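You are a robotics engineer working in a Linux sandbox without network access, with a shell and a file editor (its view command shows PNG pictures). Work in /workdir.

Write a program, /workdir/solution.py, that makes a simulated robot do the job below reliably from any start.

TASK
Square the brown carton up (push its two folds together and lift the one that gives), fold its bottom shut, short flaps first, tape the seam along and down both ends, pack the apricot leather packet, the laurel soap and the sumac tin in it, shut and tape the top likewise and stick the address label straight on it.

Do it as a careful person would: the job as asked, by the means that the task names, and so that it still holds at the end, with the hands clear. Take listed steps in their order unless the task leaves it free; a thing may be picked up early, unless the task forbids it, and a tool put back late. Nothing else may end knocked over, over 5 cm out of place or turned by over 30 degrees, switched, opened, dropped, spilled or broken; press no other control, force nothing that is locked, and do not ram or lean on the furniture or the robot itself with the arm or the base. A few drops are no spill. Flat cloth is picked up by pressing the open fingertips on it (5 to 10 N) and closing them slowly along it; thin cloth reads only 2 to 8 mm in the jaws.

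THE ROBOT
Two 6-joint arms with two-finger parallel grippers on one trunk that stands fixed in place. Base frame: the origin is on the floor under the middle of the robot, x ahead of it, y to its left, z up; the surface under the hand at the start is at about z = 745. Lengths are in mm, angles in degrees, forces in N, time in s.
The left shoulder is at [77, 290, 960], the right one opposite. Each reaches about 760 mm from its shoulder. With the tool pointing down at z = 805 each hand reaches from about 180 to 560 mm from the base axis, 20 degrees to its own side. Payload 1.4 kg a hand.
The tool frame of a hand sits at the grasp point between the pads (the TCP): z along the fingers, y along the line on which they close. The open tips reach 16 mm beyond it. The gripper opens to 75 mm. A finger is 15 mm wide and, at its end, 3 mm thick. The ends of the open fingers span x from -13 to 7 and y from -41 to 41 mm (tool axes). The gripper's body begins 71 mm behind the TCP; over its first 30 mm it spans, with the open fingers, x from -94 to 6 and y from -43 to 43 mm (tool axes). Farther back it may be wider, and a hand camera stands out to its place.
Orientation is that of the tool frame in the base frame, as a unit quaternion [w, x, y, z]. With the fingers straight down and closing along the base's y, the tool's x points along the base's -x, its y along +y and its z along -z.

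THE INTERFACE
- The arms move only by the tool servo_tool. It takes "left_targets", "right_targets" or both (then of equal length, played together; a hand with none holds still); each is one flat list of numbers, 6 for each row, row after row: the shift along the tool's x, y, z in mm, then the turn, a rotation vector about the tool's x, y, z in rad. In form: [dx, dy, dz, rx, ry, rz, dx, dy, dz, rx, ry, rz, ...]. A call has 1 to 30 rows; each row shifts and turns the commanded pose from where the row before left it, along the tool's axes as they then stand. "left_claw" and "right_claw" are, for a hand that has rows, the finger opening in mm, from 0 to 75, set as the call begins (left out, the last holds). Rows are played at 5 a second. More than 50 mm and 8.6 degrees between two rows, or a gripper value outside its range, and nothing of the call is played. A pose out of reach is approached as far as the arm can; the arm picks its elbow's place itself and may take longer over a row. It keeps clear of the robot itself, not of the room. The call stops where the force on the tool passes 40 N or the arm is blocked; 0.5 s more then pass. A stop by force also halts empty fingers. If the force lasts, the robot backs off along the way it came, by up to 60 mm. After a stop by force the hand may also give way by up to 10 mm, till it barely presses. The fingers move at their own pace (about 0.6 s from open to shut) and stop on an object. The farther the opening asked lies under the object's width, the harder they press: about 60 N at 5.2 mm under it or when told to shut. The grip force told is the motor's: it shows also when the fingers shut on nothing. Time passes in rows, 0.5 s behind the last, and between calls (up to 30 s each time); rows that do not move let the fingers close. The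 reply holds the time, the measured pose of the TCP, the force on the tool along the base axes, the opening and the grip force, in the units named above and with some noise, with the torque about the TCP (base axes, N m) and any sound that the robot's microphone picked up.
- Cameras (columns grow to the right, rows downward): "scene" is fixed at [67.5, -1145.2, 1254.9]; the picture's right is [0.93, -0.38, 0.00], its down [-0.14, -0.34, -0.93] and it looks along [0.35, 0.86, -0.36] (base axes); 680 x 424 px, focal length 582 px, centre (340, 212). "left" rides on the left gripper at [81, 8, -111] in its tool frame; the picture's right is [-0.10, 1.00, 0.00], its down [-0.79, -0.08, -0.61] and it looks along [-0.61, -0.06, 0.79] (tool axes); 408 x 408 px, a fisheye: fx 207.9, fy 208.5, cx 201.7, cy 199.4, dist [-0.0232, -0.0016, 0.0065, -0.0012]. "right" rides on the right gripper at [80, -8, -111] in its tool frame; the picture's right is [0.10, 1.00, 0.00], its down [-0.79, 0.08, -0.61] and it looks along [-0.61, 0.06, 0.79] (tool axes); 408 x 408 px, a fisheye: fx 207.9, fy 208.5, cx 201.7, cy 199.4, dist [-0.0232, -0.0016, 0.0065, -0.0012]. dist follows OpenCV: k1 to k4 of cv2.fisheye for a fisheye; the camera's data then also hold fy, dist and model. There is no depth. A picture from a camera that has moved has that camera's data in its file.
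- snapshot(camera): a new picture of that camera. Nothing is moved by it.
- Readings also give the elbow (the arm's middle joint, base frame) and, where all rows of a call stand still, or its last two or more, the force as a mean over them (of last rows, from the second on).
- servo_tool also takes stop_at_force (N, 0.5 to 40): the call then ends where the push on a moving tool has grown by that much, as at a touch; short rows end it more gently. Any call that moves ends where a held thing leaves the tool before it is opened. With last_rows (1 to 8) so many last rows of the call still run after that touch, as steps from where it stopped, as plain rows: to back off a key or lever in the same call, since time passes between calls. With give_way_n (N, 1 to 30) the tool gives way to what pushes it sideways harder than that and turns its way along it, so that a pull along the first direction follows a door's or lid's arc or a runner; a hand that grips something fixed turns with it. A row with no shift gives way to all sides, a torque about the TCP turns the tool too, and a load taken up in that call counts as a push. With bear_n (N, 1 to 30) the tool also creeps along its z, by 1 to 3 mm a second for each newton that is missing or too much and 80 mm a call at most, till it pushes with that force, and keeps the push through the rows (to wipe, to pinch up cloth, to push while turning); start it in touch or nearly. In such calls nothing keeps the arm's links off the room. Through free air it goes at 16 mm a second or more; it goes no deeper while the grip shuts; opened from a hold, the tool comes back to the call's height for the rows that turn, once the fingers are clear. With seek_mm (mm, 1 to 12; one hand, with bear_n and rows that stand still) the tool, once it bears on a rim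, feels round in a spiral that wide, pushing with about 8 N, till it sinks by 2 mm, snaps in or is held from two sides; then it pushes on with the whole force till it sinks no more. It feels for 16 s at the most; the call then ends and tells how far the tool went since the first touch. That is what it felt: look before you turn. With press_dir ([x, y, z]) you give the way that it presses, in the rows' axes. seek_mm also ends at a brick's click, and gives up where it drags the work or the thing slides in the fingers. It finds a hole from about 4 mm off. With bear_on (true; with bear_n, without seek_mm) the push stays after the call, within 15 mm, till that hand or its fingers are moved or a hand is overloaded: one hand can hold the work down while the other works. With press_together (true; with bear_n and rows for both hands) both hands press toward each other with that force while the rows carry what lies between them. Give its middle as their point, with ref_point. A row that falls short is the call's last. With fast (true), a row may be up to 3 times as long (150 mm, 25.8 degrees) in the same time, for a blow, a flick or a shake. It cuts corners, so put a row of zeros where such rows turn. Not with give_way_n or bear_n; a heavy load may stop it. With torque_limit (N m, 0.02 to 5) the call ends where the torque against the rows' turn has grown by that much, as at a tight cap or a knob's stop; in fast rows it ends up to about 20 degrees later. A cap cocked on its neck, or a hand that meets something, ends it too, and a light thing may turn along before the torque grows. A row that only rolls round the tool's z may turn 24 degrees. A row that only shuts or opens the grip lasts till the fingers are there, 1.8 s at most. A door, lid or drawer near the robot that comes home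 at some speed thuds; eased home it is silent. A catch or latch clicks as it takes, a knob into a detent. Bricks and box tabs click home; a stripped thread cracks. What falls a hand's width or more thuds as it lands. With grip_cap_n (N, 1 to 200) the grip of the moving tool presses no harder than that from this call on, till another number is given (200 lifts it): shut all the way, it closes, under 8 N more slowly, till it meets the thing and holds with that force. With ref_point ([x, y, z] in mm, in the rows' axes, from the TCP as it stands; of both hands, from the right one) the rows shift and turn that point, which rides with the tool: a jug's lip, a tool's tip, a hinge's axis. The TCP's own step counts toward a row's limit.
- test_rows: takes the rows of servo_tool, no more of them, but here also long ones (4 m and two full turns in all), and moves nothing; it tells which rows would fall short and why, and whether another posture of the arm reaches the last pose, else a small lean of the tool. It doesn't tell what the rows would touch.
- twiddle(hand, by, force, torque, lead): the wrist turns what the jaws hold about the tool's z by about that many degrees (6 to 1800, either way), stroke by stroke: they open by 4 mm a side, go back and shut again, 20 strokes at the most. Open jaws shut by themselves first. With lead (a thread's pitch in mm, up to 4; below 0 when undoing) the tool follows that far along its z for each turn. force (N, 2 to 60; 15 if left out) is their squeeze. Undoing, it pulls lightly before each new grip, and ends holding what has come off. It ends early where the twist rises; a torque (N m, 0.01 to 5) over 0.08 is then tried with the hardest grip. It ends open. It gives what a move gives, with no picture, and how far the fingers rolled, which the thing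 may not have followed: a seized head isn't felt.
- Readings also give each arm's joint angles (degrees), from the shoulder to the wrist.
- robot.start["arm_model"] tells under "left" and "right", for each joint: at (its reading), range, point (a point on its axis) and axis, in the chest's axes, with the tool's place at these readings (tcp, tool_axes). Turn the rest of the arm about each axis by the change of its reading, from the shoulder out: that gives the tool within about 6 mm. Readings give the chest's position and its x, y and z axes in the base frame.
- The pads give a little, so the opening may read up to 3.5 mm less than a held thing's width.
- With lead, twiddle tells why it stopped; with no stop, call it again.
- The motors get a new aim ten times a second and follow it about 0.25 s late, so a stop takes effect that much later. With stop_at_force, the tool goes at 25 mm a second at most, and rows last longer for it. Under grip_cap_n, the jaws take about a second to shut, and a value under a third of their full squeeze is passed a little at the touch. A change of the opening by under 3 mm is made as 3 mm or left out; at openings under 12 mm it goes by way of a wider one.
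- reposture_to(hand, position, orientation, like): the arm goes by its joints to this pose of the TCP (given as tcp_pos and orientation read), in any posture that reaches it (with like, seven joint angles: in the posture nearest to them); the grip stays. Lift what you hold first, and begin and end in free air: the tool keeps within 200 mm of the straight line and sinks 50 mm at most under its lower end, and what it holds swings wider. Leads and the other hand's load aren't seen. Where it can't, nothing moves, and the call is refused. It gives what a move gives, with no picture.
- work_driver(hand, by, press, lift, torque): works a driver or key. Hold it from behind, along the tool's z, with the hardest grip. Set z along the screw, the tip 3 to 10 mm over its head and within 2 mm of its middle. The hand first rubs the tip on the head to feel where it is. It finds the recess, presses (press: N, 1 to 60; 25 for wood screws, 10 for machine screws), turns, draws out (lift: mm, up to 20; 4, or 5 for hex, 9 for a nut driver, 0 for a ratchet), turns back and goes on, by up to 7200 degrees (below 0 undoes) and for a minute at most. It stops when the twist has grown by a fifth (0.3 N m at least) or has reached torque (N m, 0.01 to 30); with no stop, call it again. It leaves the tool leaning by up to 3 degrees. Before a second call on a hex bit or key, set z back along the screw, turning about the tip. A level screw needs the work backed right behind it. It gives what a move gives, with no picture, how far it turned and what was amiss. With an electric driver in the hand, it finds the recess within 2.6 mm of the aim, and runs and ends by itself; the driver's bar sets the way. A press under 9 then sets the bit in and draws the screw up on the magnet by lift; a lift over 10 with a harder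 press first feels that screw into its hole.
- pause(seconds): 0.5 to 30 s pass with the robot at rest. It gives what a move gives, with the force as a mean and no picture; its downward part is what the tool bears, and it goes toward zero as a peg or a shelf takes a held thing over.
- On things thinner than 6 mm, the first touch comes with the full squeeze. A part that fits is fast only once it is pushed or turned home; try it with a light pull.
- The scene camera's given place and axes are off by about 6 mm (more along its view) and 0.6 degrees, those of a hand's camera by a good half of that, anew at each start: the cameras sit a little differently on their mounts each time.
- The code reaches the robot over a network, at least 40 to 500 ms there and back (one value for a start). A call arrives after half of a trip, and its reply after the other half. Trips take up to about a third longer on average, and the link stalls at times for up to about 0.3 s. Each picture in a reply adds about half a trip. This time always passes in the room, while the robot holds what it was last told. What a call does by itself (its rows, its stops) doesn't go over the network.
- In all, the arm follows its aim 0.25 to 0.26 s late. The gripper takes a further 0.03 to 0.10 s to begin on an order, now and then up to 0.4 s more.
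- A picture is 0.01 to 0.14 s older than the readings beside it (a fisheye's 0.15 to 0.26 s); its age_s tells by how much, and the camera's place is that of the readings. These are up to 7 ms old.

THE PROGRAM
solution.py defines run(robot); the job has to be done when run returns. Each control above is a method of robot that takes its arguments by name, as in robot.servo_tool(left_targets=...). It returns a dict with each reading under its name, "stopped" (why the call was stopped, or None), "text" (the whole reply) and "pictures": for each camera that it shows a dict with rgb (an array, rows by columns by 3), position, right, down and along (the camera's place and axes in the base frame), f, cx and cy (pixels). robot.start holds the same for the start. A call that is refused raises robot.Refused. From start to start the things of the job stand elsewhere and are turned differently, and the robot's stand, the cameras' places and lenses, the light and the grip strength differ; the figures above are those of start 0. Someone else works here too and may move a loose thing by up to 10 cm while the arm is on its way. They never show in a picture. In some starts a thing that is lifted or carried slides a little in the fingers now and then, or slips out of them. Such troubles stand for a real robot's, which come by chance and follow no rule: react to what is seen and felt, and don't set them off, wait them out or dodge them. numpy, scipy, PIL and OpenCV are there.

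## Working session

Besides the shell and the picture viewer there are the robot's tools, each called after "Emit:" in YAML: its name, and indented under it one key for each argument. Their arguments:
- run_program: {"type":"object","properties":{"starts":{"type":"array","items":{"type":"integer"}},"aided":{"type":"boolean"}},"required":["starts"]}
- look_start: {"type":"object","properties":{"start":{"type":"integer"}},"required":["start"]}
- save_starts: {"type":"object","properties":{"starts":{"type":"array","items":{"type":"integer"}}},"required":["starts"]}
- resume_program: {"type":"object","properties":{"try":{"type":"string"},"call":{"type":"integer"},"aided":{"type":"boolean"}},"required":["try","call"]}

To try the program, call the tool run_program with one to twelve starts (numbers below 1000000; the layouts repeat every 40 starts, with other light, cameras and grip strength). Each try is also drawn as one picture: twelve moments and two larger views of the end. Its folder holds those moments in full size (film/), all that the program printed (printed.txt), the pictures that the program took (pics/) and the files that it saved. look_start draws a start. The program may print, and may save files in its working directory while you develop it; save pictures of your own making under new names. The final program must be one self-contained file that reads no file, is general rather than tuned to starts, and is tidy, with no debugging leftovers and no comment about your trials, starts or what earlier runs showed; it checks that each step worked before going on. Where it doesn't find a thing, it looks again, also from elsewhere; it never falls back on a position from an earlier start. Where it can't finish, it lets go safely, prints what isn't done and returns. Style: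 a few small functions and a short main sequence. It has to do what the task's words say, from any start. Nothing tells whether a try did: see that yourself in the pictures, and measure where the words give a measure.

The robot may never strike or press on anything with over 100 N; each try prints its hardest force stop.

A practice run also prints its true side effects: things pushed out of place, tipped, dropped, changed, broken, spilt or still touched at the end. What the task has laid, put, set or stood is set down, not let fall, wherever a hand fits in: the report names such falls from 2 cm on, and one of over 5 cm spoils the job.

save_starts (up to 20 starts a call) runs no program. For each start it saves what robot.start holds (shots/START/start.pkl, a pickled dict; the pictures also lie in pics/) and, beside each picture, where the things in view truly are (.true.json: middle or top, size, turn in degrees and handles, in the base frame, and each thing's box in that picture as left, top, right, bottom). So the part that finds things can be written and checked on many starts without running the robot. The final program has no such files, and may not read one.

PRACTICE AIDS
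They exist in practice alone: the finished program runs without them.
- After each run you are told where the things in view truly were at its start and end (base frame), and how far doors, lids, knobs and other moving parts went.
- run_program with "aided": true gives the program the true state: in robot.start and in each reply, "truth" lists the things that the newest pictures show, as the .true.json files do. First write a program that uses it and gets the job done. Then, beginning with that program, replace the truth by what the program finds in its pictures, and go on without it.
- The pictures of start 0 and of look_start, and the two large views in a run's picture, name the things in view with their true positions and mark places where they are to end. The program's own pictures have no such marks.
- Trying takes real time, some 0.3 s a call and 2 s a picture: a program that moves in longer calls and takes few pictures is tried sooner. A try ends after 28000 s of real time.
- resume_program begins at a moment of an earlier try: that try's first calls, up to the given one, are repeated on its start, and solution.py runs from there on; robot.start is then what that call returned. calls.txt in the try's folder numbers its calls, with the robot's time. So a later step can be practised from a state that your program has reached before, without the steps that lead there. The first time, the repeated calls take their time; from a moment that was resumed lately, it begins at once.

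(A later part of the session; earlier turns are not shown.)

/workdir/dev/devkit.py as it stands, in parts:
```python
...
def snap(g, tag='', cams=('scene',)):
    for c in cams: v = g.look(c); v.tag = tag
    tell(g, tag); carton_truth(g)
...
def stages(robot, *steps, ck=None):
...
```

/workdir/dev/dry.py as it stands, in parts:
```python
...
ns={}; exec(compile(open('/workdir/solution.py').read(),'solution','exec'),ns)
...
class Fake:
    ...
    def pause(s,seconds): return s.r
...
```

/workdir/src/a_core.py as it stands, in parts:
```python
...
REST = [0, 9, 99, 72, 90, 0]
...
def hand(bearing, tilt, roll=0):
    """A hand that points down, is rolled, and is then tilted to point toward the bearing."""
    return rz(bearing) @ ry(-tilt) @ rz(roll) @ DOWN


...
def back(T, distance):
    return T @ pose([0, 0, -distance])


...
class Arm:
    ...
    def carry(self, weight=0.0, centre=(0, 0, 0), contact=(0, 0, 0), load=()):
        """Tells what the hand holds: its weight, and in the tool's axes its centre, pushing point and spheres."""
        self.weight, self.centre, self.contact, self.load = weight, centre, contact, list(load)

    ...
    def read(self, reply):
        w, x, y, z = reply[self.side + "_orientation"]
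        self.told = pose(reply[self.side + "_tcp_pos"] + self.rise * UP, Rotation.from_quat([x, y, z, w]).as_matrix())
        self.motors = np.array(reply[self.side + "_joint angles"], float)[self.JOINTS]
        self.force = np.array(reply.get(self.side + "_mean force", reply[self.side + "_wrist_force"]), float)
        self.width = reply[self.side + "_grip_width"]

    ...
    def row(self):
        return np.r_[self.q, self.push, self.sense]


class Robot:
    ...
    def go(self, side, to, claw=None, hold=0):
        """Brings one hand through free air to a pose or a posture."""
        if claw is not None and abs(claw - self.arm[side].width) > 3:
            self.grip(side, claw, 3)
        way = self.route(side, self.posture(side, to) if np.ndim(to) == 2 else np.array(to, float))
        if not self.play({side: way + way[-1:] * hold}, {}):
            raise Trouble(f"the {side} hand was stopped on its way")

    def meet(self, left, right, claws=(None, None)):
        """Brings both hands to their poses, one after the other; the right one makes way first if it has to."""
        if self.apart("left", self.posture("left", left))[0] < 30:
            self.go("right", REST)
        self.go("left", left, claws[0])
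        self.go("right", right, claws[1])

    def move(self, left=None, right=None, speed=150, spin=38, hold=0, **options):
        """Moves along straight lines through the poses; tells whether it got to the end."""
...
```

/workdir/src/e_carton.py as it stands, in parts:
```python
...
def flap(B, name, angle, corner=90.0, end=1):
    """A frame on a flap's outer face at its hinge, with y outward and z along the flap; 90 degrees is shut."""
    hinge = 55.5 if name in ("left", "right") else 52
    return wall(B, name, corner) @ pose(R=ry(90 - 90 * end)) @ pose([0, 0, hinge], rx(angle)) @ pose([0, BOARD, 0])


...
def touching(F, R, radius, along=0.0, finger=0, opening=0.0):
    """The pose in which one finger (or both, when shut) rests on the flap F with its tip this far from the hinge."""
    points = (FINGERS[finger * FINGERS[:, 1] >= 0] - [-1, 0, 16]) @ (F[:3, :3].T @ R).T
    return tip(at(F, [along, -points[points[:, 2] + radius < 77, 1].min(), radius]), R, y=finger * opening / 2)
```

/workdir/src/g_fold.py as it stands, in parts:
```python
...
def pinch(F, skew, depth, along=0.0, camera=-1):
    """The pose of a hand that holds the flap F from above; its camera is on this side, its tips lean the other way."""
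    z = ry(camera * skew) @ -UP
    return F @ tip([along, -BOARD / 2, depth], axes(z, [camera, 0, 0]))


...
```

```bash
cd /workdir; cat src/f_square.py src/g_fold.py; cat dev/devkit.py; cat dev/e28.py dev/e29.py dev/go.sh dev/mk.sh
```

```text
# ---------------------------------------------------------------- squaring the carton up

def facing(C, bearing, tilt, roll=0):
    """A hand's orientation, with its bearing counted from the way the lying carton's top points."""
    return C[:3, :3] @ hand(90 + bearing, tilt, roll)


def see_flat(bot):
    C = bot.known["carton"]
    views = [peek(bot, side, at(C, [u, -20, 0]), 300) for side, u in zip(SIDES, (-30, 190))]
    C, score, quality = find(views, "carton", near=C[:2, 3], reach=(330, 400))
    if score < 0.8 or quality < 0.35:
        raise Trouble("the flat carton is not to be seen")
    note(bot, "carton", pose([*C[:2, 3], TABLE], C[:3, :3]))
    return bot.known["carton"]


def roomy_place(bot, C):
    """The place near C where the flat carton lies within easy reach and has room beside its folds."""
    rim = outline([lying(75, 0, 10, 370, 262, 0)])[0]
    folds = [[-124, 0, 10], [-140, 0, 80], [275, 0, 10], [290, 0, 70]]
    best = (-np.inf, C)
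    for x, dy, yaw in itertools.product(range(440, 521, 10), range(-90, 91, 10), range(-105, -74, 5)):
        T = pose([x, C[1, 3] + dy, TABLE], rz(yaw))
        room = bot.spaces(at(T, np.vstack([folds, rim])), ("table", "carton"))
        score = min(room[4:].min(), 12) * 3 + np.minimum(room[:4], [22, 50, 22, 50]).sum()
        score -= 0.2 * abs(x - 480) + 0.5 * abs(yaw + 90) + 0.03 * abs(T[1, 3] - 40)
        score -= max(325 - at(T, [125, -143, 0])[0], 0)
        best = max(best, (score, T), key=lambda pair: pair[0])
    return best[1]


def slide_flat(bot, C, to):
    """Presses on the flat carton with both hands and slides it."""
    def hands(T, z):
        return {side: tip(at(T, [u, -20, z]), hand(bot.arm[side].bearing(at(C, [u, 0, 0])) / 2, 20))
                for side, u in zip(SIDES, (-30, 190))}

    bot.meet(**hands(C, 50), claws=(50, 50))
    bot.move(**hands(C, 11), speed=60)
    bot.move(**hands(C, 11), left_push=-4 * UP, right_push=-4 * UP, hold=1)
    ways = {side: hands(to, 0)[side][:3, 3] - T[:3, 3] for side, T in hands(C, 0).items()}
    drag = {side + "_push": 3.2 * way / max(np.linalg.norm(way), 15) - 4 * UP for side, way in ways.items()}
    bot.move(**hands(blend(C, to, 0.15), 11), **drag, speed=30)
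    bot.move(**hands(to, 11), speed=40, hold=2)
    bot.move(**hands(to, 11), left_push=0 * UP, right_push=0 * UP, hold=1)
    bot.move(**hands(to, 60))
    note(bot, "carton", to)


def lay_out(bot):
    """Slides the flat carton to where both hands can work on it."""
    to = roomy_place(bot, bot.known["carton"])
    for _ in range(3):
        C = see_flat(bot)
        off, turned = gap(C, to)
        if off < 12 and turned < 4:
            return
        slide_flat(bot, C, to)
    see_flat(bot)


def pinch_back_flap(bot, C):
    """Hooks a finger under the upper long flap where it overhangs, pinches it and bends it up."""
    def hook(v, z, opening=28, tilt=48):
        R = facing(C, 15, tilt, -90)
        return tip(at(C, [125, v, z]), R, y=-np.sign(R[2, 1]) * (opening / 2 + 1.5))

    def press(z):
        return tip(at(C, [70, 5, z]), facing(C, -25, 25))

    right = bot.arm["right"]
    bot.meet(press(50), hook(-143, 45), (50, 28))
    bot.move(left=press(22), right=hook(-143, 12))
    bot.move(left=press(9), right=hook(-143, -2), speed=30)
    bot.move(left=press(9), right=hook(-143, -2), left_push=-20 * UP, right_push=-2 * UP, hold=2)
    z = right.true()[2, 3] - hook(-143, 0)[2, 3]
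    bot.move(right=hook(-142, z + 2), right_push=0 * UP, speed=20)
    bot.move(right=hook(-126, z + 2), speed=20)
    bot.move(right=hook(-123, z + 7), right_push=6 * C[:3, 1], speed=10)
    bot.move(right=hook(-123, z + 12, 4), right_claw=0, right_push=4 * C[:3, 1] + 2 * UP, speed=15, hold=3)
    print("z", z, "width", right.width)
    for angle in (15, 30, 45, 60):
        along, normal = rx(-angle) @ [0, -1, 0], C[:3, :3] @ rx(-angle) @ UP
        bot.move(right=hook(-55.5 + 68 * along[1], z + 6 + 68 * along[2], 4, min(48, 90 - angle)),
                 right_push=5 * normal, speed=15)
    return z


def crack_open(bot):
    """Lifts the upper wall by its flap, so that the folds are no longer dead flat."""
    def grip(depth, corner=0):
        p = [125, -55.5, z + 9] + rx(-44) @ [0, -depth, 0] + ry(-corner) @ [150, 0, 0] - [150, 0, 0]
        return tip(at(C, p), facing(C, 5, 46, -90))

    def fold(height):
        return tip(at(C, [-104, -40, height]), C[:3, :3] @ rz(90) @ rx(-25) @ hand(0, 10))

    C = bot.known["carton"]
    z = pinch_back_flap(bot, C)
    bot.move(right=grip(68), right_push=0 * UP, speed=20)
    bot.grip("right", 14)
    bot.move(right=grip(40), speed=30)
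    print("deep", bot.grip("right", 0))
    bot.move(left=back(bot.arm["left"].goal, 30), left_push=0 * UP, left_claw=0)
    bot.move(left=[fold(40), fold(15)])
    bot.move(left=fold(5), left_push=-6 * UP, speed=30)
    for corner in (15, 30, 48):
        bot.move(right=grip(40, corner), right_push=2 * C[:3, :3] @ ry(-corner) @ UP, speed=30)
    snap(bot, "lifted")
    bot.move(right=grip(40, 18), right_push=0 * UP, speed=40)
    bot.grip("right", 30)
    bot.move(right=back(bot.arm["right"].goal, 50), left=fold(60), left_push=0 * UP, speed=60)
    see_tube(bot, C, 7)


def see_tube(bot, C, corner, spread=8):
    """Measures where the carton lies on its front wall, how far it is open and how far its flap is bent."""
    def model(x):
        return panels(tube(moved(C, x), corner + x[4]), (0, 0, -29 + x[5], 0), (0, 0, 0, 0), corner + x[4])

    bot.room["carton"] = model(np.zeros(6))
    views = [peek(bot, side, at(tube(C, corner), [u, 0, 90]), 300) for side, u in zip(SIDES, (-60, 60))]
    x, quality = fit(views, model, (spread, spread, spread / 2, 2, spread / 2, 8))
    bot.known.update(carton=moved(C, x * [1, 1, 1, 0, 0, 0]), corner=corner + x[4], bent=-29 + x[5])
    bot.room["carton"] = model(x)
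    return quality


def push_folds(bot):
    """Pushes the two folds together and lifts the right one over, far enough for the walls to stay square."""
    def left(u, z, lean):
        return tip(at(C, [u, 0, z]), C[:3, :3] @ ry(-lean) @ hand(90, 10))

    def right(corner, lean, slide=0.0):
        R = C[:3, :3] @ ry(-lean) @ hand(90, 15)
        edge = [110 + slide + BOARD * np.sin(np.radians(corner)), 5, BOARD + 2] + ry(-corner) @ [150, 0, 0]
        return pose(at(C, edge) - R @ [-1, 4.5, -2], R)

    C, start = bot.known["carton"], bot.known["corner"]
    bot.meet(left(-126, 40, 5), shifted(right(start, 10, 14), 45 * UP), (0, 0))
    bot.move(left=left(-124, 0, 5), right=right(start, 10, 12), speed=40)
    bot.move(left=left(-114, 1, 5), right=right(start, 10), speed=20)
    for corner, force, lean, over in ((start + 2, 7, 5, 10), (20, 9, 5, 12), (40, 7, 5, 18), (65, 5.3, 15, 28),
                                      (92, 4.7, 35, 38)):
        push = force * C[:3, :3] @ unit(ry(-corner) @ [150, 0, 0] + [220, 0, 0])
        slide = 130 * (1 - np.cos(np.radians(corner))) * (corner > 30)
        bot.move(left=left(slide - 114, 1 if corner < 30 else 4, lean), right=right(corner, over, slide),
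                 left_push=push * [1, 1, 0], right_push=-push, speed=40)
        snap(bot, corner)
    bot.move(left=left(slide - 114, 4, 35), right=right(96, 40, slide), left_push=0 * UP,
             right_push=-3.5 * C[:3, 0] - 8 * UP, speed=10)
    bot.move(left=[left(slide - 150, 50, 35), left(slide - 270, 190, 25)])
    for corner, side, down in ((110, 1.8, 8), (130, 1, 7), (148, 0, 6)):
        bot.move(right=right(corner, 40, slide), right_push=-side * C[:3, 0] - down * UP, speed=40, hold=2)
    snap(bot, "over")
    bot.move(right=[right(corner, 40, slide) for corner in (130, 110, 90)], right_push=0 * UP, speed=60)
    bot.move(right=shifted(right(90, 30, slide + 30), 30 * UP))
    see_tube(bot, C @ pose([slide - 30, 0, 0]), 89, 16)


# ---------------------------------------------------------------- standing the carton up and folding its flaps

def pinch(F, skew, depth, along=0.0, camera=-1):
    """The pose of a hand that holds the flap F from above; its camera is on this side, its tips lean the other way."""
    z = ry(camera * skew) @ -UP
    return F @ tip([along, -BOARD / 2, depth], axes(z, [camera, 0, 0]))


def note_box(bot, B, upper, lower=None, corner=None):
    known = bot.known
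    known.update(box=B, upper=np.array(upper, float), lower=known["lower"] if lower is None else lower,
                 corner=known["corner"] if corner is None else corner)
    bot.room["carton"] = panels(B, known["upper"], known["lower"], known["corner"])


def see_box(bot, sides=SIDES, spread=8, bend=6):
    """Measures where the carton stands, how square it is and how its upper flaps stand."""
    def model(x):
        return panels(moved(B, x), upper + x[5:], lower, corner + x[4])

    B, upper, lower, corner = (bot.known[key] for key in ("box", "upper", "lower", "corner"))
    views = look_round(bot, at(B, [0, 0, 50]), sides)
    x, quality = fit(views, model, (spread, spread, spread / 2, 2, 4, *[bend] * 4))
    note_box(bot, moved(B, x), upper + x[5:], corner=corner + x[4])
    return quality


def stand_up(bot):
    """Takes the carton by its bent flap and stands it on its top flaps, bottom up."""
    def holding(B, sag=0):
        return pinch(flap(B, "left", bent - sag, corner), 38, 38)

    corner, bent = bot.known["corner"], bot.known["bent"]
    start, end = tube(bot.known["carton"], corner), pose([435, -70, TABLE + 130.5], rz(14))
    bot.meet(back(holding(start), 70), REST, (50, None))
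    bot.move(left=holding(start), speed=60)
    print("grip", bot.grip("left", 0, 6, grip_cap_n=30))
    bot.arm["left"].carry(0.8, at(inv(holding(start)), start[:3, 3]))
    way, turns = [], [heading(B[:3, 0]) for B in (start, end)]
    for s in np.linspace(0, 1, 9):
        B = pose(blend(start, end, s)[:3, 3] + np.sin(np.pi * s) * np.array([-40, 60, 0]),
                 rz(turns[0] + s ** 1.5 * (turns[1] - turns[0])) @ rx(90 - 90 * s))
        B[2, 3] = TABLE + 30 + np.abs(B[2, :3]) @ [114, 79, 131]
        way.append(holding(B, 4 * s))
    bot.move(left=way, speed=100, spin=25, hold=3)
    bot.move(left=shifted(holding(end, 2), 3 * UP), speed=30)
    bot.arm["left"].carry()
    bot.move(left=shifted(holding(end), 2 * UP), hold=2)
    bot.grip("left", 40, grip_cap_n=200)
    bot.move(left=back(holding(end), 60))
    note_box(bot, end, (0, 0, bent, 0), (0, 0, 0, 0))
    see_box(bot)


def crease(angle):
    """About the moment, in N mm, that bends a fresh flap this far."""
    return np.interp(angle, [0, 17, 135], [0, 220, 700])


def fold_short(bot):
    """Folds the short flaps in as far as they go, close by the wall whose flap the left hand holds."""
    def hands(angle, force=0):
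        F = flap(B, name, angle, corner)
        R = B[:3, :3] @ hand(41, np.interp(angle, [0, 135], tilts), -32)
        push = -force * F[:3, 1]
        return dict(left=grip, right=touching(F, R, 60, side * np.interp(angle, [55, 115], [58, 50])),
                    right_push=push, left_push=-push * [1, 1, 0] - min(force / 6, 2) * UP)

    B, corner, right = bot.known["box"], bot.known["corner"], bot.arm["right"]
    grip = pinch(flap(B, "left", bot.known["upper"][2], corner), 28, 38)
    bot.meet(back(grip, 60), REST, (40, 0))
    bot.move(left=grip, speed=60)
    bot.grip("left", 0, 5)
    right.carry(contact=(-1, 0, 14))
    for name, tilts, side in (("near", (45, 42), 1), ("far", (49, 23), -1)):
        bot.go("right", hands(-14)["right"])
        bot.move(**hands(-1), speed=40)
        more = 0
        for angle in (8, 17, 30, 45, 60, 75, 90, 105, 120, 130, 138):
            force = min(crease(angle) / 62 + more, 16)
            bot.move(**hands(angle, force), speed=40)
            lag = (at(right.true(), right.contact) - at(right.goal, right.contact)) @ flap(B, name, angle, corner)[:3, 1]
            more += 0.25 * lag
            snap(bot, f"{angle} f{force:.1f} lag{lag:.0f}")
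        bot.robot.pause(seconds=3)
        for angle, force in ((115, 5), (90, 0), (60, 0)):
            bot.move(**hands(angle, force), speed=70)
        snap(bot, "free")
        bot.known["upper"][WALLS.index(name)] = 85
        note_box(bot, B, bot.known["upper"])

# ---- development only
import pickle, os, time
np.set_printoptions(precision=1, suppress=True, linewidth=200)
class Spy:
    """counts calls, logs replies"""
    def __init__(s, robot): s.r = robot; s.start = robot.start; s.n = 0; s.log = []; s.Refused = getattr(robot, 'Refused', Exception)
    def __getattr__(s, name):
        def call(**a):
            r = getattr(s.r, name)(**a); s.n += 1; s.last = r
            s.log.append((s.n, name, {k: v for k, v in r.items() if k != 'pictures'}))
            if r.get('stopped') or 'out of reach' in r['text']: print('  call', s.n, 'STOP', r['stopped'] or [l for l in r['text'].split('\n') if 'reach' in l])
            for l in r['text'].split('\n'):
                if 'sound' in l or 'heard' in l or 'microphone' in l: print('  call', s.n, l)
            return r
        return call
VIEWS = []
_look = Robot.look
def _spy_look(self, name):
    v = _look(self, name); v.n = self.robot.n; v.name = name; v.truth = self.robot.last.get('truth'); v.hands = {s: a.true() for s, a in self.arm.items()}
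    if v.arm: v.motors, v.sense, v.aim = v.arm.motors, v.arm.sense, v.arm.aim
    VIEWS.append(v); return v
Robot.look = _spy_look
_send = Robot.send
def _spy_send(self, steps, options):
    ok = _send(self, steps, options); self.robot.log[-1][2]['sent'] = {s: a.sent for s, a in self.arm.items()}
    return ok
Robot.send = _spy_send
def view_dict(v):
    d = dict(v.__dict__); d['arm'] = v.arm.side if v.arm else None; return d
def dump(g):
    pickle.dump(dict(views=[view_dict(v) for v in VIEWS], log=g.robot.log, arms={s: a.__dict__ for s, a in g.arm.items()}), open('log.pkl', 'wb'))
def checkpoint(g, name, **state):
    pickle.dump(dict(n=g.robot.n, arms={s: dict(a.__dict__) for s, a in g.arm.items()}, state=state, room=g.room, known=g.known), open(f'ck_{name}.pkl', 'wb'))
    print('checkpoint', name, 'at call', g.robot.n)
def fix_arm(a):
    a.twist = np.zeros((6, 4, 4)); a.twist[:, :3, :3] = np.cross(np.eye(3), a.axis[:, None]); a.twist[:, :3, 3] = np.cross(a.point, a.axis)
    a.load = getattr(a, 'load', []); a.rise = getattr(a, 'rise', 0.); a.tint = getattr(a, 'tint', np.array([.24, .36, 4.58]))
def restore(robot, path):
    d = pickle.load(open(path, 'rb')); g = Robot.__new__(Robot); g.robot = Spy(robot); g.robot.n = d['n']; g.reply = robot.start; g.arm = {}
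    g.room = Robot(robot).room if 'arm_model' in robot.start else Robot(type('S', (), dict(start=pickle.load(open('/workdir/shots/0/start.pkl', 'rb'))))).room
    g.room.update(d.get('room', {})); g.known = d.get('known', {})
    for s in SIDES:
        g.arm[s] = Arm.__new__(Arm); g.arm[s].push = np.zeros(3); g.arm[s].sense = np.zeros(6); g.arm[s].carry(); g.arm[s].__dict__.update(d['arms'][s])
        fix_arm(g.arm[s])
        if 'aim' not in d['arms'][s]: g.arm[s].aim = g.arm[s].aim_for(g.arm[s].row())
    return g, d['state']
def tell(g, tag=''):
    out = [tag]
    for s, a in g.arm.items():
        out.append(f"{s[0]} {a.true()[:3,3].round()} e{(a.true()[:3,3]-a.goal[:3,3]).round()} a{gap(a.true(),a.goal)[1]:.0f} F{a.force.round()} w{a.width:.0f}")
    print(g.robot.n, *out)
SHORT = {'back bottom flap': 'Bb', 'front bottom flap': 'Fb', 'left bottom flap': 'Lb', 'right bottom flap': 'Rb', 'back top flap': 'Bt', 'front top flap': 'Ft', 'left top flap': 'Lt', 'right top flap': 'Rt', 'left wall': 'L', 'right wall': 'R', 'back wall': 'B'}
KNOWN = {}
def carton_truth(g, tag=''):
    out = []
    for t in g.robot.last.get('truth') or []:
        KNOWN[t['name']] = t
        n = t['name'].replace('brown carton', '').strip()
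        if n in SHORT: out.append(f"{SHORT[n]}{t['now']:.0f}")
        elif n == '': out.append(f"C{np.array(t['centre']).astype(int)}y{t['yaw']:.0f}t{t.get('tilt')}")
    print('   ', tag, *sorted(out))
def snap(g, tag='', cams=('scene',)):
    for c in cams: v = g.look(c); v.tag = tag
    tell(g, tag); carton_truth(g)
def tip_at(g, s, x=-1.0, y=0.0): return at(g.arm[s].true(), [x, y, 16])

def aim(g, side, eye, target, up=(1, 0, 0), off=22):
    """tool pose whose camera is at eye and has the target 'off' degrees above the picture's centre"""
    z = unit(np.subtract(target, eye)); R = axes(z, -np.asarray(up, float)) @ ry(37.6 - off)
    return pose(np.asarray(eye, float) - R @ [81, 8 if side == 'left' else -8, -111], R)
def tell(g, tag=''):
    out = [tag]
    for s, a in g.arm.items():
        if s in QUIET: continue
        out.append(f"{s[0]} {at(a.true(), a.contact).round()} e{(at(a.true(), a.contact)-at(a.goal, a.contact)).round()} a{gap(a.true(),a.goal)[1]:.0f} P{a.felt()} w{a.width:.0f}")
    print(g.robot.n, *out)
QUIET = set()
def carton_truth(g, tag='', seen={}):
    out = []
    for t in g.robot.last.get('truth') or []:
        KNOWN[t['name']] = t
        n = t['name'].replace('brown carton', '').strip()
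        if n in SHORT: k, s = SHORT[n], f"{t['now']:.0f}"
        elif n == '' or 'tray' not in n and n != 'inside': k, s = n[-5:] or 'C', f"{np.array(t['centre']).astype(int)}y{t['yaw']:.0f}t{t.get('tilt')}"
        else: continue
        if seen.get(k) != s.replace('-0', '0'): out.append(k + s)
        seen[k] = s.replace('-0', '0')
    if out: print('   ', tag, *sorted(out))
_fit = fit
def fit(views, model, spread):
    x, q = _fit(views, model, spread); FITS.append(([v.n for v in views], model(x), model(0 * x)))
    if VERBOSE: print('      fit', [v.n for v in views][-4:], x, round(q, 2))
    return x, q
FITS = []; VERBOSE = True
_dump = dump
def dump(g):
    _dump(g); pickle.dump(FITS, open('fits.pkl', 'wb'))
def stages(robot, *steps, ck=None):
    global VERBOSE
    g = restore(robot, f'/workdir/runs/{ck}.pkl')[0] if ck else Robot(Spy(robot))
    try:
        for step in steps:
            VERBOSE = step is not survey
            step(g); checkpoint(g, step.__name__); tell(g); carton_truth(g)
    except Trouble as e:
        print('TROUBLE', e); snap(g, 'trouble')
    finally: dump(g)
def run(robot): stages(robot, stand_up, fold_short, ck='045_start14/ck_push_folds')
def fold_short(bot):
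    def hands(angle, down=0, ahead=0):
        F = flap(B, name, angle, corner)
        R = B[:3, :3] @ hand(0, np.interp(angle, [0, 50, 90, 135], tilts))
        inward = -flap(B, name, 0, corner)[:3, 1]
        return dict(right=touching(F, R, np.interp(angle, [0, 45, 90], [58, 58, 60])), right_push=ahead * inward - down * UP)

    B, corner = bot.known["box"], bot.known["corner"]
    bot.go("left", REST); QUIET.add("left")
    for name, tilts in (("near", (7, 4, 10, 20)), ("far", (58, 55, 35, 25))):
        bot.go("right", shifted(hands(-3)["right"], 12 * UP), 45)
        for angle, down, ahead in ((-1, 0, 0), (0, 4, 0.5), (12, 6, 1), (28, 6, 0.5), (45, 6, 0), (65, 6, 0), (90, 6, 0), (110, 7, 0), (125, 8, 0), (138, 9, 0)):
            bot.move(**hands(angle, down, ahead), speed=40)
            if angle >= 0: snap(bot, angle)
        bot.robot.pause(seconds=3)
        for angle, down in ((110, 3), (80, 0), (50, 0)):
            bot.move(**hands(angle, down), speed=70)
        snap(bot, "free")
        bot.known["upper"][WALLS.index(name)] = 85
        note_box(bot, B, bot.known["upper"])
def run(robot): stages(robot, fold_short, ck='047_start14/ck_stand_up')
#!/bin/bash
# go.sh exp.py start : build + dry run
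cd /workdir; rm -f v/a.png; dev/mk.sh $1; python3 dev/dry.py ${2:-14} > /tmp/dry.txt 2>&1; grep -E "DRY|TROUBLE" /tmp/dry.txt | cut -c1-160 | head -${3:-14}; grep -A40 Traceback /tmp/dry.txt | grep -v '\^\^' | tail -9 | cut -c1-200; echo built
#!/bin/bash
# mk.sh exp.py : solution.py = src + devkit + experiment
cd /workdir; cat src/[a-y]_*.py dev/devkit.py "$@" > solution.py
```

```bash
cd /workdir; cat dev/util.py dev/s8.py dev/dry.py
```

```text
import sys,json,glob,os
for _f in sorted(glob.glob('/workdir/src/[a-y]_*.py')): exec(compile(open(_f).read(),_f,'exec'))
import pickle
np.set_printoptions(precision=1, suppress=True, linewidth=200)
def start(st): return pickle.load(open(f'/workdir/shots/{st%40}/start.pkl','rb'))
def truth(st):
    T={}
    for c in ('scene','left','right'):
        for t in json.load(open(f'/workdir/shots/{st%40}/pics/000_{c}.true.json'))['things']: T[t['name']]=t
    return T
def line(im,v,A,B,f=1,col=(0,255,0)):
    uv=(v.pixels(np.linspace(A,B,20))+.5)*f-.5
    cv2.polylines(im,[np.round(np.clip(uv,-5000,5000)*16).astype(np.int32)],False,col,1,cv2.LINE_AA,4)
def big(v,f): return cv2.resize(v.rgb[:,:,::-1],None,fx=f,fy=f,interpolation=cv2.INTER_CUBIC if f>=1 else cv2.INTER_AREA)
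def grid(ims,n):
    h=max(i.shape[0] for i in ims); w=max(i.shape[1] for i in ims)
    ims=[cv2.copyMakeBorder(i,0,h-i.shape[0],0,w-i.shape[1],0) for i in ims]
    while len(ims)%n: ims.append(ims[0]*0)
    return np.vstack([np.hstack(ims[i:i+n]) for i in range(0,len(ims),n)])
def lastrun(k=-1): return sorted(glob.glob('/workdir/runs/*_start*'),key=lambda s:(int(s.split('/')[-1].split('_')[0]),os.path.getmtime(s)))[k]
def fix_arm(a):
    a.twist = np.zeros((6, 4, 4)); a.twist[:, :3, :3] = np.cross(np.eye(3), a.axis[:, None]); a.twist[:, :3, 3] = np.cross(a.point, a.axis)
    a.load = getattr(a, 'load', []); a.rise = getattr(a, 'rise', 0.); a.tint = getattr(a, 'tint', np.array([.24, .36, 4.58]))
def fakebot(st=14):
    return Robot(type('S',(),dict(start=start(st))))
def load(d=None):
    d=d or lastrun()
    if not d.startswith('/'): d=sorted(glob.glob('/workdir/runs/'+d+'*'))[0]
    L=pickle.load(open(d+'/log.pkl','rb'));arms={}
    for s in SIDES: arms[s]=Arm.__new__(Arm);arms[s].__dict__.update(L['arms'][s]);fix_arm(arms[s])
    V=[]
    for x in L['views']:
        v=View.__new__(View);v.__dict__.update(x);v.arm=arms.get(x['arm']);v.balls=getattr(v,'balls',[]);V.append(v)
    return V,arms,L['log']
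def label(im,t):
    im=np.ascontiguousarray(im);cv2.putText(im,str(t),(4,16),0,.55,(0,0,0),3);cv2.putText(im,str(t),(4,16),0,.55,(0,255,255),1);return im
def ortho(v,B,x0,x1,y0,y1,z,res=.5,step=20):
    X,Y=np.meshgrid(np.arange(x0,x1,res),np.arange(y1,y0,-res))
    im=cv2.remap(np.ascontiguousarray(v.rgb[:,:,::-1]),v.pixels(at(B,np.dstack([X,Y,X*0+z]))).astype(np.float32),None,cv2.INTER_CUBIC)
    for x in range(int(np.ceil(x0/step))*step,x1,step):
        for y in range(int(np.ceil(y0/step))*step,y1,step): cv2.circle(im,(int((x-x0)/res),int((y1-y)/res)),2 if x%100==0 and y%100==0 else 1,(255,255,0),-1)
        cv2.putText(im,str(x),(int((x-x0)/res)-10,10),0,.35,(255,255,255))
    for y in range(int(np.ceil(y0/step))*step,y1,step): cv2.putText(im,str(y),(0,int((y1-y)/res)+4),0,.35,(255,255,255))
    return im
def save(im,n='a'): cv2.imwrite(f'/workdir/v/{n}.png',im)
def sheet(d=None,n=4,crop=(100,60,560,424),f=.8,sel=None,name='a'):
    V,_,_=load(d);ims=[]
    for v in (V if sel is None else V[sel]):
        if v.arm is None: im=v.rgb[crop[1]:crop[3],crop[0]:crop[2],::-1]
        else: im=v.rgb[:crop[3]-crop[1],:,::-1]
        ims.append(label(cv2.resize(im,None,fx=f,fy=f,interpolation=cv2.INTER_AREA if f<1 else cv2.INTER_CUBIC),f"{v.n} {getattr(v,'tag','')}"))
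    save(grid(ims,n),name)
def mosaic(V,x0,x1,y0,y1,z,res=1.,step=50):
    X,Y=np.meshgrid(np.arange(x0,x1,res),np.arange(y1,y0,-res)); st=[]
    for v in V:
        if v.arm is None: continue
        uv=v.pixels(np.dstack([X,Y,X*0+z])).astype(np.float32)
        im=cv2.remap(v.rgb,uv,None,cv2.INTER_CUBIC).astype(np.float32); im[cv2.remap(v.clear(),uv,None,cv2.INTER_NEAREST)==0]=np.nan; st.append(im)
    import warnings; warnings.simplefilter('ignore')
    im=np.nan_to_num(np.nanmedian(np.array(st),0)).astype(np.uint8)[:,:,::-1].copy()
    for x in range(int(np.ceil(x0/step))*step,x1,step):
        for y in range(int(np.ceil(y0/step))*step,y1,step): cv2.circle(im,(int((x-x0)/res),int((y1-y)/res)),1,(255,255,0),-1)
        cv2.putText(im,str(x),(int((x-x0)/res)-10,10),0,.35,(255,255,255))
    for y in range(int(np.ceil(y0/step))*step,y1,step): cv2.putText(im,str(y),(0,int((y1-y)/res)+4),0,.35,(255,255,255))
    return im
STS=[0,1,5,8,9,11,14,18,21,33,35,37]
def alltruth(st,V=()):
    T=truth(st)
    for v in V:
        for t in v.truth or []: T[t['name']]=t
    if 'label feeder' not in T:
        t=T['address label']; T['label feeder']=dict(t,centre=at(pose(t['centre'],rz(t['yaw'])),[0,33,-38]))
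    if 'brown carton' not in T:
        t=T['brown carton inside']; T['brown carton']=dict(t,centre=at(pose(t['top'],rz(t['yaw'])),[0,50,-76]))
    return T

def resurvey(st,run='043'):
    """recalibrates a stored survey with the present model"""
    V,arms,_=load(f'{run}_start{st}'); H=[v for v in V if v.arm][:24]
    for v in H: a=v.arm; v.q=v.motors+a.sag(v.motors)-a.FLEX*(v.aim-v.motors-v.sense*a.DRAG)/a.GIVE-a.LAG*v.sense; v.place()
    n=calibrate(list(arms.values()),H); return H,arms,alltruth(st,V),n
def overlay(v,parts,f=2,col=(0,255,0),im=None):
    im=big(v,f) if im is None else im; P,t=outline(parts); ok=visible(v,P,parts)
    for p in (v.pixels(P[ok])+.5)*f-.5: cv2.circle(im,tuple(np.round(p*16).astype(int).tolist()),14,col,-1,cv2.LINE_AA,4)
    return im

def showfits(run=None,sel=None,f=1.,n=4,maxv=4):
    d=lastrun() if run is None else sorted(glob.glob('/workdir/runs/'+run+'*'))[0]
    V={v.n:v for v in load(d)[0]}; F=pickle.load(open(d+'/fits.pkl','rb')); ims=[]
    for i in (range(len(F)) if sel is None else sel):
        for k in F[i][0][:maxv]: ims.append(label(overlay(V[k],F[i][1],f)[:int(330*f)],f'{i}:{k}'))
    save(grid(ims,n))
from util import *
import sys
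g=fakebot(14)
W=44
g.arm['right'].width=W; g.arm['left'].width=3
AN=(-10,20,55,90,115,137)
def ev(x,B,name,upper,fg,show=False):
    worst=99;pen=0;out=[]; q=np.array([20,10,90,50,90,fg*60.]); arm=g.arm['right']
    for i,a in enumerate(AN):
        s=np.clip(a/135,0,1); up=[a if n==name else u for n,u in zip(WALLS,upper)]; P=panels(B,up,(0,0,0,0))
        p=x[0]*(1-s)+x[1]*s; R=B[:3,:3]@hand(*p[:3]); F=flap(B,name,a); T=touching(F,R,58,x[0,3],fg,W)
        q,miss=arm.ik(T,q); lo,hi=arm.limits(); jm=min(np.minimum(q-lo,hi-q).min(),(q[2]-25)/2)
        g.room['c']=[p_ for j,p_ in enumerate(P) if j!=4+WALLS.index(name) and (j!=WALLS.index(name) or a<60)]
        cl=g.clearance('right',q,('left',))[0]; ap=g.apart('right',q)[0]
        pad=fg*R[:,1]@F[:3,1]
        g.room['c']=[P[4+WALLS.index(name)]]; inner=at(T,[(x_,-fg*W/2,z) for x_,z in ((4,16),(-6,16),(5,-20),(-40,-20),(5,-50))]); ci=g.spaces(inner).min()
        pen+=miss*3+max(0,10-jm)*2+max(0,20-cl)*.1+max(0,(.3 if a<100 else -1)-pad)*60+max(0,10-ci); worst=min(worst,cl,ap)
        out.append((round(cl),round(ap),round(jm),round(miss),round(pad,1),round(ci)))
    if show: print(out)
    return pen-min(worst,25)+np.abs(x[0]-x[1])[:3].sum()*.03+abs(x[0,3])*.05
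def opt(B,x,name,upper,fg,n=500):
    x=np.array(x,float); rng=np.random.default_rng(1); best=ev(x,B,name,upper,fg)
    for i in range(n):
        y=x+rng.normal(0,1,x.shape)*[8,5,10,5]*rng.choice([.3,1,2])*(rng.random(x.shape)<.4); c=ev(y,B,name,upper,fg)
        if c<best: best,x=c,y
    print(name,fg,'cost',round(best,1),x.round().astype(int).tolist(),end=' '); ev(x,B,name,upper,fg,True)
for b in ((435,-70,14),):
  B=pose([b[0],b[1],875.5],rz(b[2]))
  for skew,along,cam in ((35,0,1),(45,0,1),(-35,0,-1)):
    T=pinch(flap(B,'near',0),skew,38,along,cam); g.room['c']=panels(B,(0,0,-29,0),(0,0,0,0)); del g.room['c'][5]
    print(b,skew,along,cam,g.ease('left',[T],('right',)))
    try: g.arm['left'].q=g.posture('left',T); print(g.arm['left'].q)
    except Trouble: continue
    for fg in (1,-1): opt(B,[[15,40,fg*70,-25*fg],[15,25,fg*70,0]],'far',(0,0,-29,0),fg)
"""Dry run: kinematic stand-in for the robot, to catch unreachable poses."""
import sys,pickle,json,numpy as np,os
from scipy.spatial.transform import Rotation as Rot
ns={}; exec(compile(open('/workdir/solution.py').read(),'solution','exec'),ns)
ns['calibrate']=lambda a,v:9999
ST=int(sys.argv[1])%40
def _truth():
    T={}
    for c in ('scene','left','right'):
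        for t in json.load(open(f'/workdir/shots/{ST}/pics/000_{c}.true.json'))['things']: T[t['name']]=t
    P=lambda t,o=(0,0,0):ns['pose']([*t.get('centre',t.get('top'))[:2],745],ns['rz'](t['yaw']))@ns['pose'](o)
    return dict(carton=P(T['brown carton inside'],[0,50,0]),gun=P(T['red tape gun'],[23,7,0]) if 'red tape gun' in T else P(T['laurel soap'])@ns['pose']([0,0,0],ns['rz'](86))@ns['pose']([87,-120,0]),label=P(T['address label']),soap=P(T['laurel soap']),tin=P(T['sumac tin']),packet=P(T['apricot leather packet']))
TR=_truth(); BOT=[]
_init=ns['Robot'].__init__
def init(s,r): _init(s,r); BOT.append(s)
ns['Robot'].__init__=init
ns['find']=lambda views,name,**k:(BOT[-1].known.get(name,TR[name]),1.2,.6)
ns['_fit']=lambda views,model,spread:(np.zeros(len(spread)),.6)
ns['learn_tint']=lambda *a:None
ns['spot']=lambda *a,**k:(1,ns['pose']([max(TR['carton'][0,3]+190,660),TR['carton'][1,3]-75,745]))
_sr=ns['survey_room']
def sr(bot,views):
    _sr(bot,views[:1]); bot.room['wall']=[ns['block'](ns['pose']([400,max(470,TR['label'][1,3]+120,TR['packet'][1,3]+60)+145,1000]),1600,200,1200)]
ns['survey_room']=sr
class Fake:
    def __init__(s,st):
        s.start=pickle.load(open(f'/workdir/shots/{st%40}/start.pkl','rb')); s.r=dict(s.start); s.w=dict(left=75,right=75); s.n=0
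        s.K={h:ns['Arm'](s.start,h) for h in ('left','right')}
        s.T={h:s.K[h].told for h in s.K}; s.q={h:s.K[h].zero.copy() for h in s.K}
    def balls(s,h):
        F,p,d=s.K[h].chain(s.q[h]); w=s.w[h]/2
        L=[('cam',(81,8 if h=='left' else -8,-111),23),('stalk',(35,0,-118),10),('cyl',(-44,0,-130),30),('cyl',(-44,0,-100),32),('j5',(-44,0,-166),33)]
        L+=[('body',(x,y,-72),24) for x in (-18,-45,-73) for y in (-21,21)]+[('fing',(-1,k*w,10),6) for k in (-1,1)]+[('fing',(-15,k*(w+4),-22),16) for k in (-1,1)]+[('fing',(-30,k*(w+8),-48),20) for k in (-1,1)]
        B=[(n,ns['at'](F,c),r) for n,c,r in L]+[('j5m',p[4]+d[4]*10,36),('j4',p[3],38)]
        B+=[('fore',c,34) for c in np.linspace(p[2],p[3],6)]+[('upper',c,42) for c in np.linspace(p[1],p[2],6)]
        return B
    def servo_tool(s,**a):
        r=dict(s.r,pictures={},text=''); s.n+=1; said=set()
        def say(key,*t):
            if key not in said: said.add(key); print('DRY: call',s.n,key,*t)
        for h in s.K: s.w[h]=a.get(h+'_claw',s.w[h]); r[h+'_grip_width']=s.K[h].width=s.w[h]
        rows={h:np.reshape(a[h+'_targets'],(-1,6)) for h in s.K if h+'_targets' in a}
        for i in range(len(next(iter(rows.values())))):
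            for h in rows:
                row=rows[h][i]
                assert np.linalg.norm(row[:3])<50 and np.linalg.norm(row[3:])<np.radians(8.6),row
                s.T[h]=s.T[h]@ns['pose'](row[:3],Rot.from_rotvec(row[3:]).as_matrix())
                s.q[h],e=s.K[h].ik(s.T[h],s.q[h])
                if e>6: say('short '+h,s.T[h][:3,3],s.q[h],round(e))
            B={h:s.balls(h) for h in s.K}
            for h in rows:
                for n,c,rad in B[h]:
                    if n not in ('upper','fore') and np.hypot(max(c[0]-165,0),max(c[2]-885,0))<rad: say('body '+h+' '+n,c.round(),s.T[h][:3,3].round())
                    if n!='fing' and c[2]-rad<735: say('table '+h+' '+n,c.round())
            for h in rows:
                cen,rr=s.K[h].balls(s.q[h])
                for name in BOT[-1].room:
                    if name in ('table','trunk','carton') or name in getattr(BOT[-1],'skip',()): continue
                    d=(BOT[-1].spaces(cen,[n for n in BOT[-1].room if n!=name])-rr).min()
                    if d<0: say('room '+h+' '+name,round(d),s.T[h][:3,3].round())
            g=min((np.linalg.norm(c-c2)-r1-r2,n,n2) for n,c,r1 in B['left'] for n2,c2,r2 in B['right'])
            if g[0]<12: say('arms '+g[1]+'-'+g[2],round(g[0]),s.T['left'][:3,3].round(),s.T['right'][:3,3].round())
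        for h in s.K:
            x,y,z,w=Rot.from_matrix(s.T[h][:3,:3]).as_quat()
            r[h+'_tcp_pos']=s.T[h][:3,3].copy(); r[h+'_orientation']=[w,x,y,z]; r[h+'_joint angles']=np.insert(s.q[h],2,0)
        s.r=r; return r
    def snapshot(s,camera): return dict(pictures={camera:s.start['pictures'][camera]},text='',stopped=None,truth=[])
    def pause(s,seconds): return s.r
ns['KNOWN'].update({k:dict(centre=[478,-118,756],now=0) for k in ('brown carton back wall','brown carton left wall')})
for c in ('scene','left','right'):
    for t in json.load(open(f'/workdir/shots/{int(sys.argv[1])%40}/pics/000_{c}.true.json'))['things']: ns['KNOWN'][t['name']]=t
f=Fake(int(sys.argv[1]))
_r=ns['restore']
def restore(robot,path):
    g,st=_r(robot,path); BOT.append(g)
    for h,a in g.arm.items(): f.T[h]=a.sent;f.q[h]=a.motors;f.w[h]=a.width;f.n=g.robot.n
    return g,st
ns['restore']=restore
os.chdir('/tmp'); ns['run'](f)
```

```bash
cd /workdir; cat > dev/e30.py <<'EOF'
def crease(angle):
    return np.interp(angle, [0, 17, 40, 135], [0, 220, 290, 380])

def fold_far(bot):
    def hands(angle, force=0):
        F, s = flap(B, "far", angle, corner), np.clip(angle / 135, 0, 1)
        R = B[:3, :3] @ hand(37 + 21 * s, 32 - 7 * s, 44 - 7 * s)
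        push = -force * F[:3, 1]
        return dict(left=grip, right=touching(F, R, 58, 20 - 20 * s, -1, 44), right_push=push, left_push=-push * [1, 1, 0])

    B, corner, right = bot.known["box"], bot.known["corner"], bot.arm["right"]
    grip = pinch(flap(B, "near", bot.known["upper"][1], corner), 45, 38, 0, 1)
    bot.meet(back(grip, 60), REST, (30, 44))
    bot.move(left=grip, speed=60)
    print(bot.grip("left", 0, 5, grip_cap_n=30))
    right.carry(contact=(-1, -22, 14))
    bot.go("right", back(hands(-8)["right"], 45))
    bot.move(**hands(-8), speed=60)
    snap(bot, "in")
    for angle in (0, 10, 20, 35, 50, 70, 90, 105, 120, 135, 150):
        bot.move(**hands(angle, crease(angle) / 58), speed=40)
        snap(bot, angle)
    bot.move(**hands(150, 9), hold=5)
    snap(bot, "held")
    for angle, force in ((120, 3), (90, 0), (60, 0)):
        bot.move(**hands(angle, force), speed=70)
    snap(bot, "free")
    bot.robot.pause(seconds=10)
    snap(bot, "later")
def run(robot): stages(robot, fold_far, ck='051_start14/ck_stand_up')
EOF
dev/go.sh dev/e30.py 14 20
```

```text
DRY: call 133 arms body-body 7 [363. -78. 988.] [473. -63. 983.]
DRY: call 134 arms body-body -6 [362. -78. 988.] [456. -67. 970.]
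DRY: call 135 arms body-body -12 [357. -79. 987.] [447. -69. 957.]
DRY: call 136 arms body-body -4 [347. -81. 985.] [444. -69. 935.]
DRY: call 136 arms body-j5 0 [343. -82. 984.] [446. -68. 928.]
DRY: call 137 arms body-j5 7 [334. -83. 982.] [453. -65. 917.]
DRY: call 143 arms body-j5 10 [336. -83. 983.] [469. -57. 947.]
DRY: call 143 arms body-body 7 [339. -82. 983.] [468. -58. 960.]
built
```

```bash
cd /workdir; python3 - <<'EOF'
s=open('dev/dry.py').read()
s=s.replace("ST=int(sys.argv[1])%40\n","ST=int(sys.argv[1])%40\n_aim=ns['Arm'].aim_for\nns['Arm'].aim_for=lambda s,row:_aim(s,np.r_[row[:6],0,0,0,row[9:]])\n",1)
open('dev/dry.py','w').write(s)
EOF
dev/go.sh dev/e30.py 14 20
```

```text
DRY: call 136 arms body-body 12 [339. -82. 983.] [472. -56. 968.]
DRY: call 137 arms body-j5 8 [339. -82. 983.] [468. -55. 946.]
DRY: call 138 arms body-j5 10 [339. -82. 983.] [473. -52. 935.]
DRY: call 142 arms body-j5 10 [339. -82. 983.] [473. -53. 931.]
DRY: call 143 arms body-j5 8 [339. -82. 983.] [470. -55. 940.]
DRY: call 143 arms body-body 7 [339. -82. 983.] [468. -58. 960.]
built
```

Emit:
resume_program:
  try: "051_start14"
  call: 121
  aided: true

```text
start 14: the program ran to its end; ended at 324 s after 39 calls; force stops 0; side effects: parcel left bottom is still touched; picture: runs/052_start14/film.png
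truly, at the start (base frame, mm): apricot leather packet middle [402.0, 390.0, 760.0], turned -170.0 degrees; brown carton inside top [446.0, -24.0, 823.0], turned -90.0 degrees; laurel soap middle [360.0, -362.0, 766.0], turned -90.0 degrees; sumac tin middle [460.0, -366.0, 763.0], turned -94.0 degrees; address label middle [427.0, 255.0, 825.0], turned -170.0 degrees; brown carton back bottom flap middle [402.0, -174.0, 756.0], turned to 0.0 degrees (shut 90.0, open 0.0); brown carton right bottom flap middle [406.0, -209.0, 749.0], turned to -0.0 degrees (shut 90.0, open 0.0); brown carton left bottom flap middle [406.0, 11.0, 753.0], turned to 0.0 degrees (shut 90.0, open 0.0); label feeder middle [433.0, 222.0, 787.0], turned -170.0 degrees; brown carton front bottom flap middle [402.0, -24.0, 747.0], turned to 0.0 degrees (shut 90.0, open 0.0); brown carton back wall middle [496.0, -173.0, 756.0], turned to 178.0 degrees (shut 90.0, open 0.0); brown carton right wall middle [496.0, -209.0, 749.0], turned to 2.0 degrees (shut 90.0, open 0.0); brown carton left wall middle [495.0, 12.0, 753.0], turned to 2.0 degrees (shut 90.0, open 0.0); label tray middle [420.0, 297.0, 751.0], turned -170.0 degrees; brown carton back top flap middle [590.0, -173.0, 756.0], turned to 0.0 degrees (shut 90.0, open 0.0); brown carton right top flap middle [586.0, -208.0, 749.0], turned to -0.0 degrees (shut 90.0, open 0.0)
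truly, at the end (base frame, mm): brown carton middle [463.0, -136.0, 877.0], turned 16.0 degrees; apricot leather packet middle [402.0, 391.0, 760.0], turned -169.0 degrees; brown carton inside top [442.0, -62.0, 926.0], turned 16.0 degrees; laurel soap middle [360.0, -362.0, 766.0], turned -90.0 degrees; sumac tin middle [460.0, -366.0, 763.0], turned -94.0 degrees; address label middle [427.0, 255.0, 825.0], turned -169.0 degrees; brown carton left bottom flap middle [340.0, -92.0, 967.0], turned to 2.6 degrees (shut 90.0, open 0.0); brown carton front bottom flap middle [463.0, -135.0, 970.0], turned to 1.5 degrees (shut 90.0, open 0.0); brown carton right bottom flap middle [520.0, -37.0, 910.0], turned to 118.3 degrees (shut 90.0, open 0.0); brown carton left wall middle [338.0, -92.0, 877.0], turned to 87.1 degrees (shut 90.0, open 0.0); brown carton back bottom flap middle [422.0, 32.0, 965.0], turned to -29.6 degrees (shut 90.0, open 0.0); brown carton right wall middle [553.0, -30.0, 876.0], turned to 87.1 degrees (shut 90.0, open 0.0); brown carton back wall middle [428.0, 14.0, 877.0], turned to 92.9 degrees (shut 90.0, open 0.0); brown carton left top flap middle [338.0, -92.0, 787.0], turned to 0.0 degrees (shut 90.0, open 0.0); brown carton front top flap middle [463.0, -136.0, 783.0], turned to 0.1 degrees (shut 90.0, open 0.0); brown carton back top flap middle [428.0, 14.0, 783.0], turned to 0.6 degrees (shut 90.0, open 0.0)
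truly, parts that move: brown carton back bottom flap turns from 90 (shut) to 0 (open) degrees: 0 at the start, -32.2 to 0 on the way, -29.6 at the end; brown carton right bottom flap turns from 90 (shut) to 0 (open) degrees: -0 at the start, -0 to 149.7 on the way, 118.3 at the end; brown carton left bottom flap turns from 90 (shut) to 0 (open) degrees: 0 at the start, 0 to 3.4 on the way, 2.6 at the end; brown carton front bottom flap turns from 90 (shut) to 0 (open) degrees: 0 at the start, 0 to 1.5 on the way, 1.5 at the end; brown carton back wall turns from 90 (shut) to 0 (open) degrees: 178 at the start, 90.5 to 178 on the way, 92.9 at the end; brown carton right wall turns from 90 (shut) to 0 (open) degrees: 2 at the start, 2 to 89.5 on the way, 87.1 at the end; brown carton left wall turns from 90 (shut) to 0 (open) degrees: 2 at the start, 2 to 89.5 on the way, 87.1 at the end; brown carton back top flap turns from 90 (shut) to 0 (open) degrees: 0 at the start, -0.1 to 0.7 on the way, 0.6 at the end
 a1 P[3.2 0.6 0.3] w3 r [528. -62. 984.] e[-3.  1. -4.] a1 P[-2.8 -0.8 -1.7] w45
     B95 C[ 459 -138  876]y16t90 Ft0 L85 R85 Rb21
138 35 l [330. -84. 976.] e[ 2.  0. -3.] a1 P[3.5 0.8 0.5] w3 r [516. -63. 980.] e[ 0.  0. -3.] a1 P[-4.3 -1.2 -1.8] w45
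     C[ 458 -138  876]y16t90 Rb31
140 50 l [330. -85. 976.] e[ 2.  0. -3.] a1 P[2.9 0.7 0.4] w3 r [501. -65. 968.] e[-3. -2. -5.] a1 P[-3.1 -0.6 -3.4] w45
     C[ 458 -138  876]y17t90 Rb51
  call 141 STOP ['right hand out of reach, approached as far as the arm can: row 1 (row 1: the arm would meet the other arm; short by 4.0 mm and 0.0 degrees)']
142 70 l [330. -85. 976.] e[ 2. -0. -3.] a1 P[2.6 0.6 0.4] w3 r [499. -66. 964.] e[-4. -2. -7.] a2 P[-2.8 -0.5 -3.4] w45
     Rb56
  call 143 STOP ['left hand out of reach, approached as far as the arm can: row 5 (row 5: the arm would meet the other arm; short by 4.0 mm and 1.0 degrees)']
144 90 l [330. -85. 976.] e[ 1. -1. -3.] a0 P[0.4 0.3 0.5] w3 r [490. -67. 943.] e[ 4. -5.  5.] a1 P[ 1.8  2.  -9.4] w44
     Rb81
146 105 l [329. -86. 977.] e[ 0. -1. -2.] a1 P[-1.6 -0.   0.6] w3 r [493. -67. 938.] e[ 7. -8. 15.] a3 P[  3.4   3.1 -10.7] w44
     B93 C[ 463 -136  876]y16t90 L87 R87 Rb86
148 120 l [328. -86. 977.] e[-0. -1. -2.] a1 P[-3.  -0.4  0.6] w3 r [499. -64. 906.] e[ 9. -8. -3.] a3 P[ 2.   1.9 -5.2] w44
     Bt1 C[ 462 -135  876]y17t90 Rb123
150 135 l [329. -85. 977.] e[ 1. -0. -2.] a1 P[-4.8 -0.5  0.9] w3 r [505. -62. 898.] e[  8. -10.   2.] a3 P[ 4.6  3.  -6.4] w44
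     C[ 464 -134  876]y17t90 Fb1 Lb2 Rb133
152 150 l [332. -84. 978.] e[ 3.  1. -1.] a1 P[-6.1 -1.4  0.4] w3 r [516. -60. 898.] e[  9. -10.  13.] a3 P[ 6.   3.3 -6.1] w44
     C[ 467 -133  877]y17t90 Rb140
154 held l [331. -85. 977.] e[ 2. -0. -2.] a1 P[-8.2 -1.   1.5] w3 r [525. -59. 899.] e[17. -8. 13.] a4 P[ 7.8  3.9 -7.8] w44
     C[ 467 -133  876]y17t90 Fb2 Rb150
  call 156 STOP ['right hand out of reach, approached as far as the arm can: row 1 (row 1: the arm would meet the other arm; short by 8.0 mm and 1.0 degrees)']
158 free l [330. -84. 977.] e[ 2.  1. -2.] a1 P[-0.4  0.4  1. ] w3 r [498. -65. 966.] e[ 1. -1.  0.] a0 P[ 0.3  0.3 -0.7] w44
     C[ 463 -136  876]y16t90 Lb3 Rb119
160 later l [330. -84. 977.] e[ 2.  1. -2.] a1 P[-0.4  0.4  1. ] w3 r [498. -65. 966.] e[ 1. -1.  0.] a0 P[ 0.3  0.3 -0.7] w44
     C[ 463 -136  877]y16t90 Rb118
checkpoint fold_far at call 160
160  l [330. -84. 977.] e[ 2.  1. -2.] a1 P[-0.4  0.4  1. ] w3 r [498. -65. 966.] e[ 1. -1.  0.] a0 P[ 0.3  0.3 -0.7] w44
```

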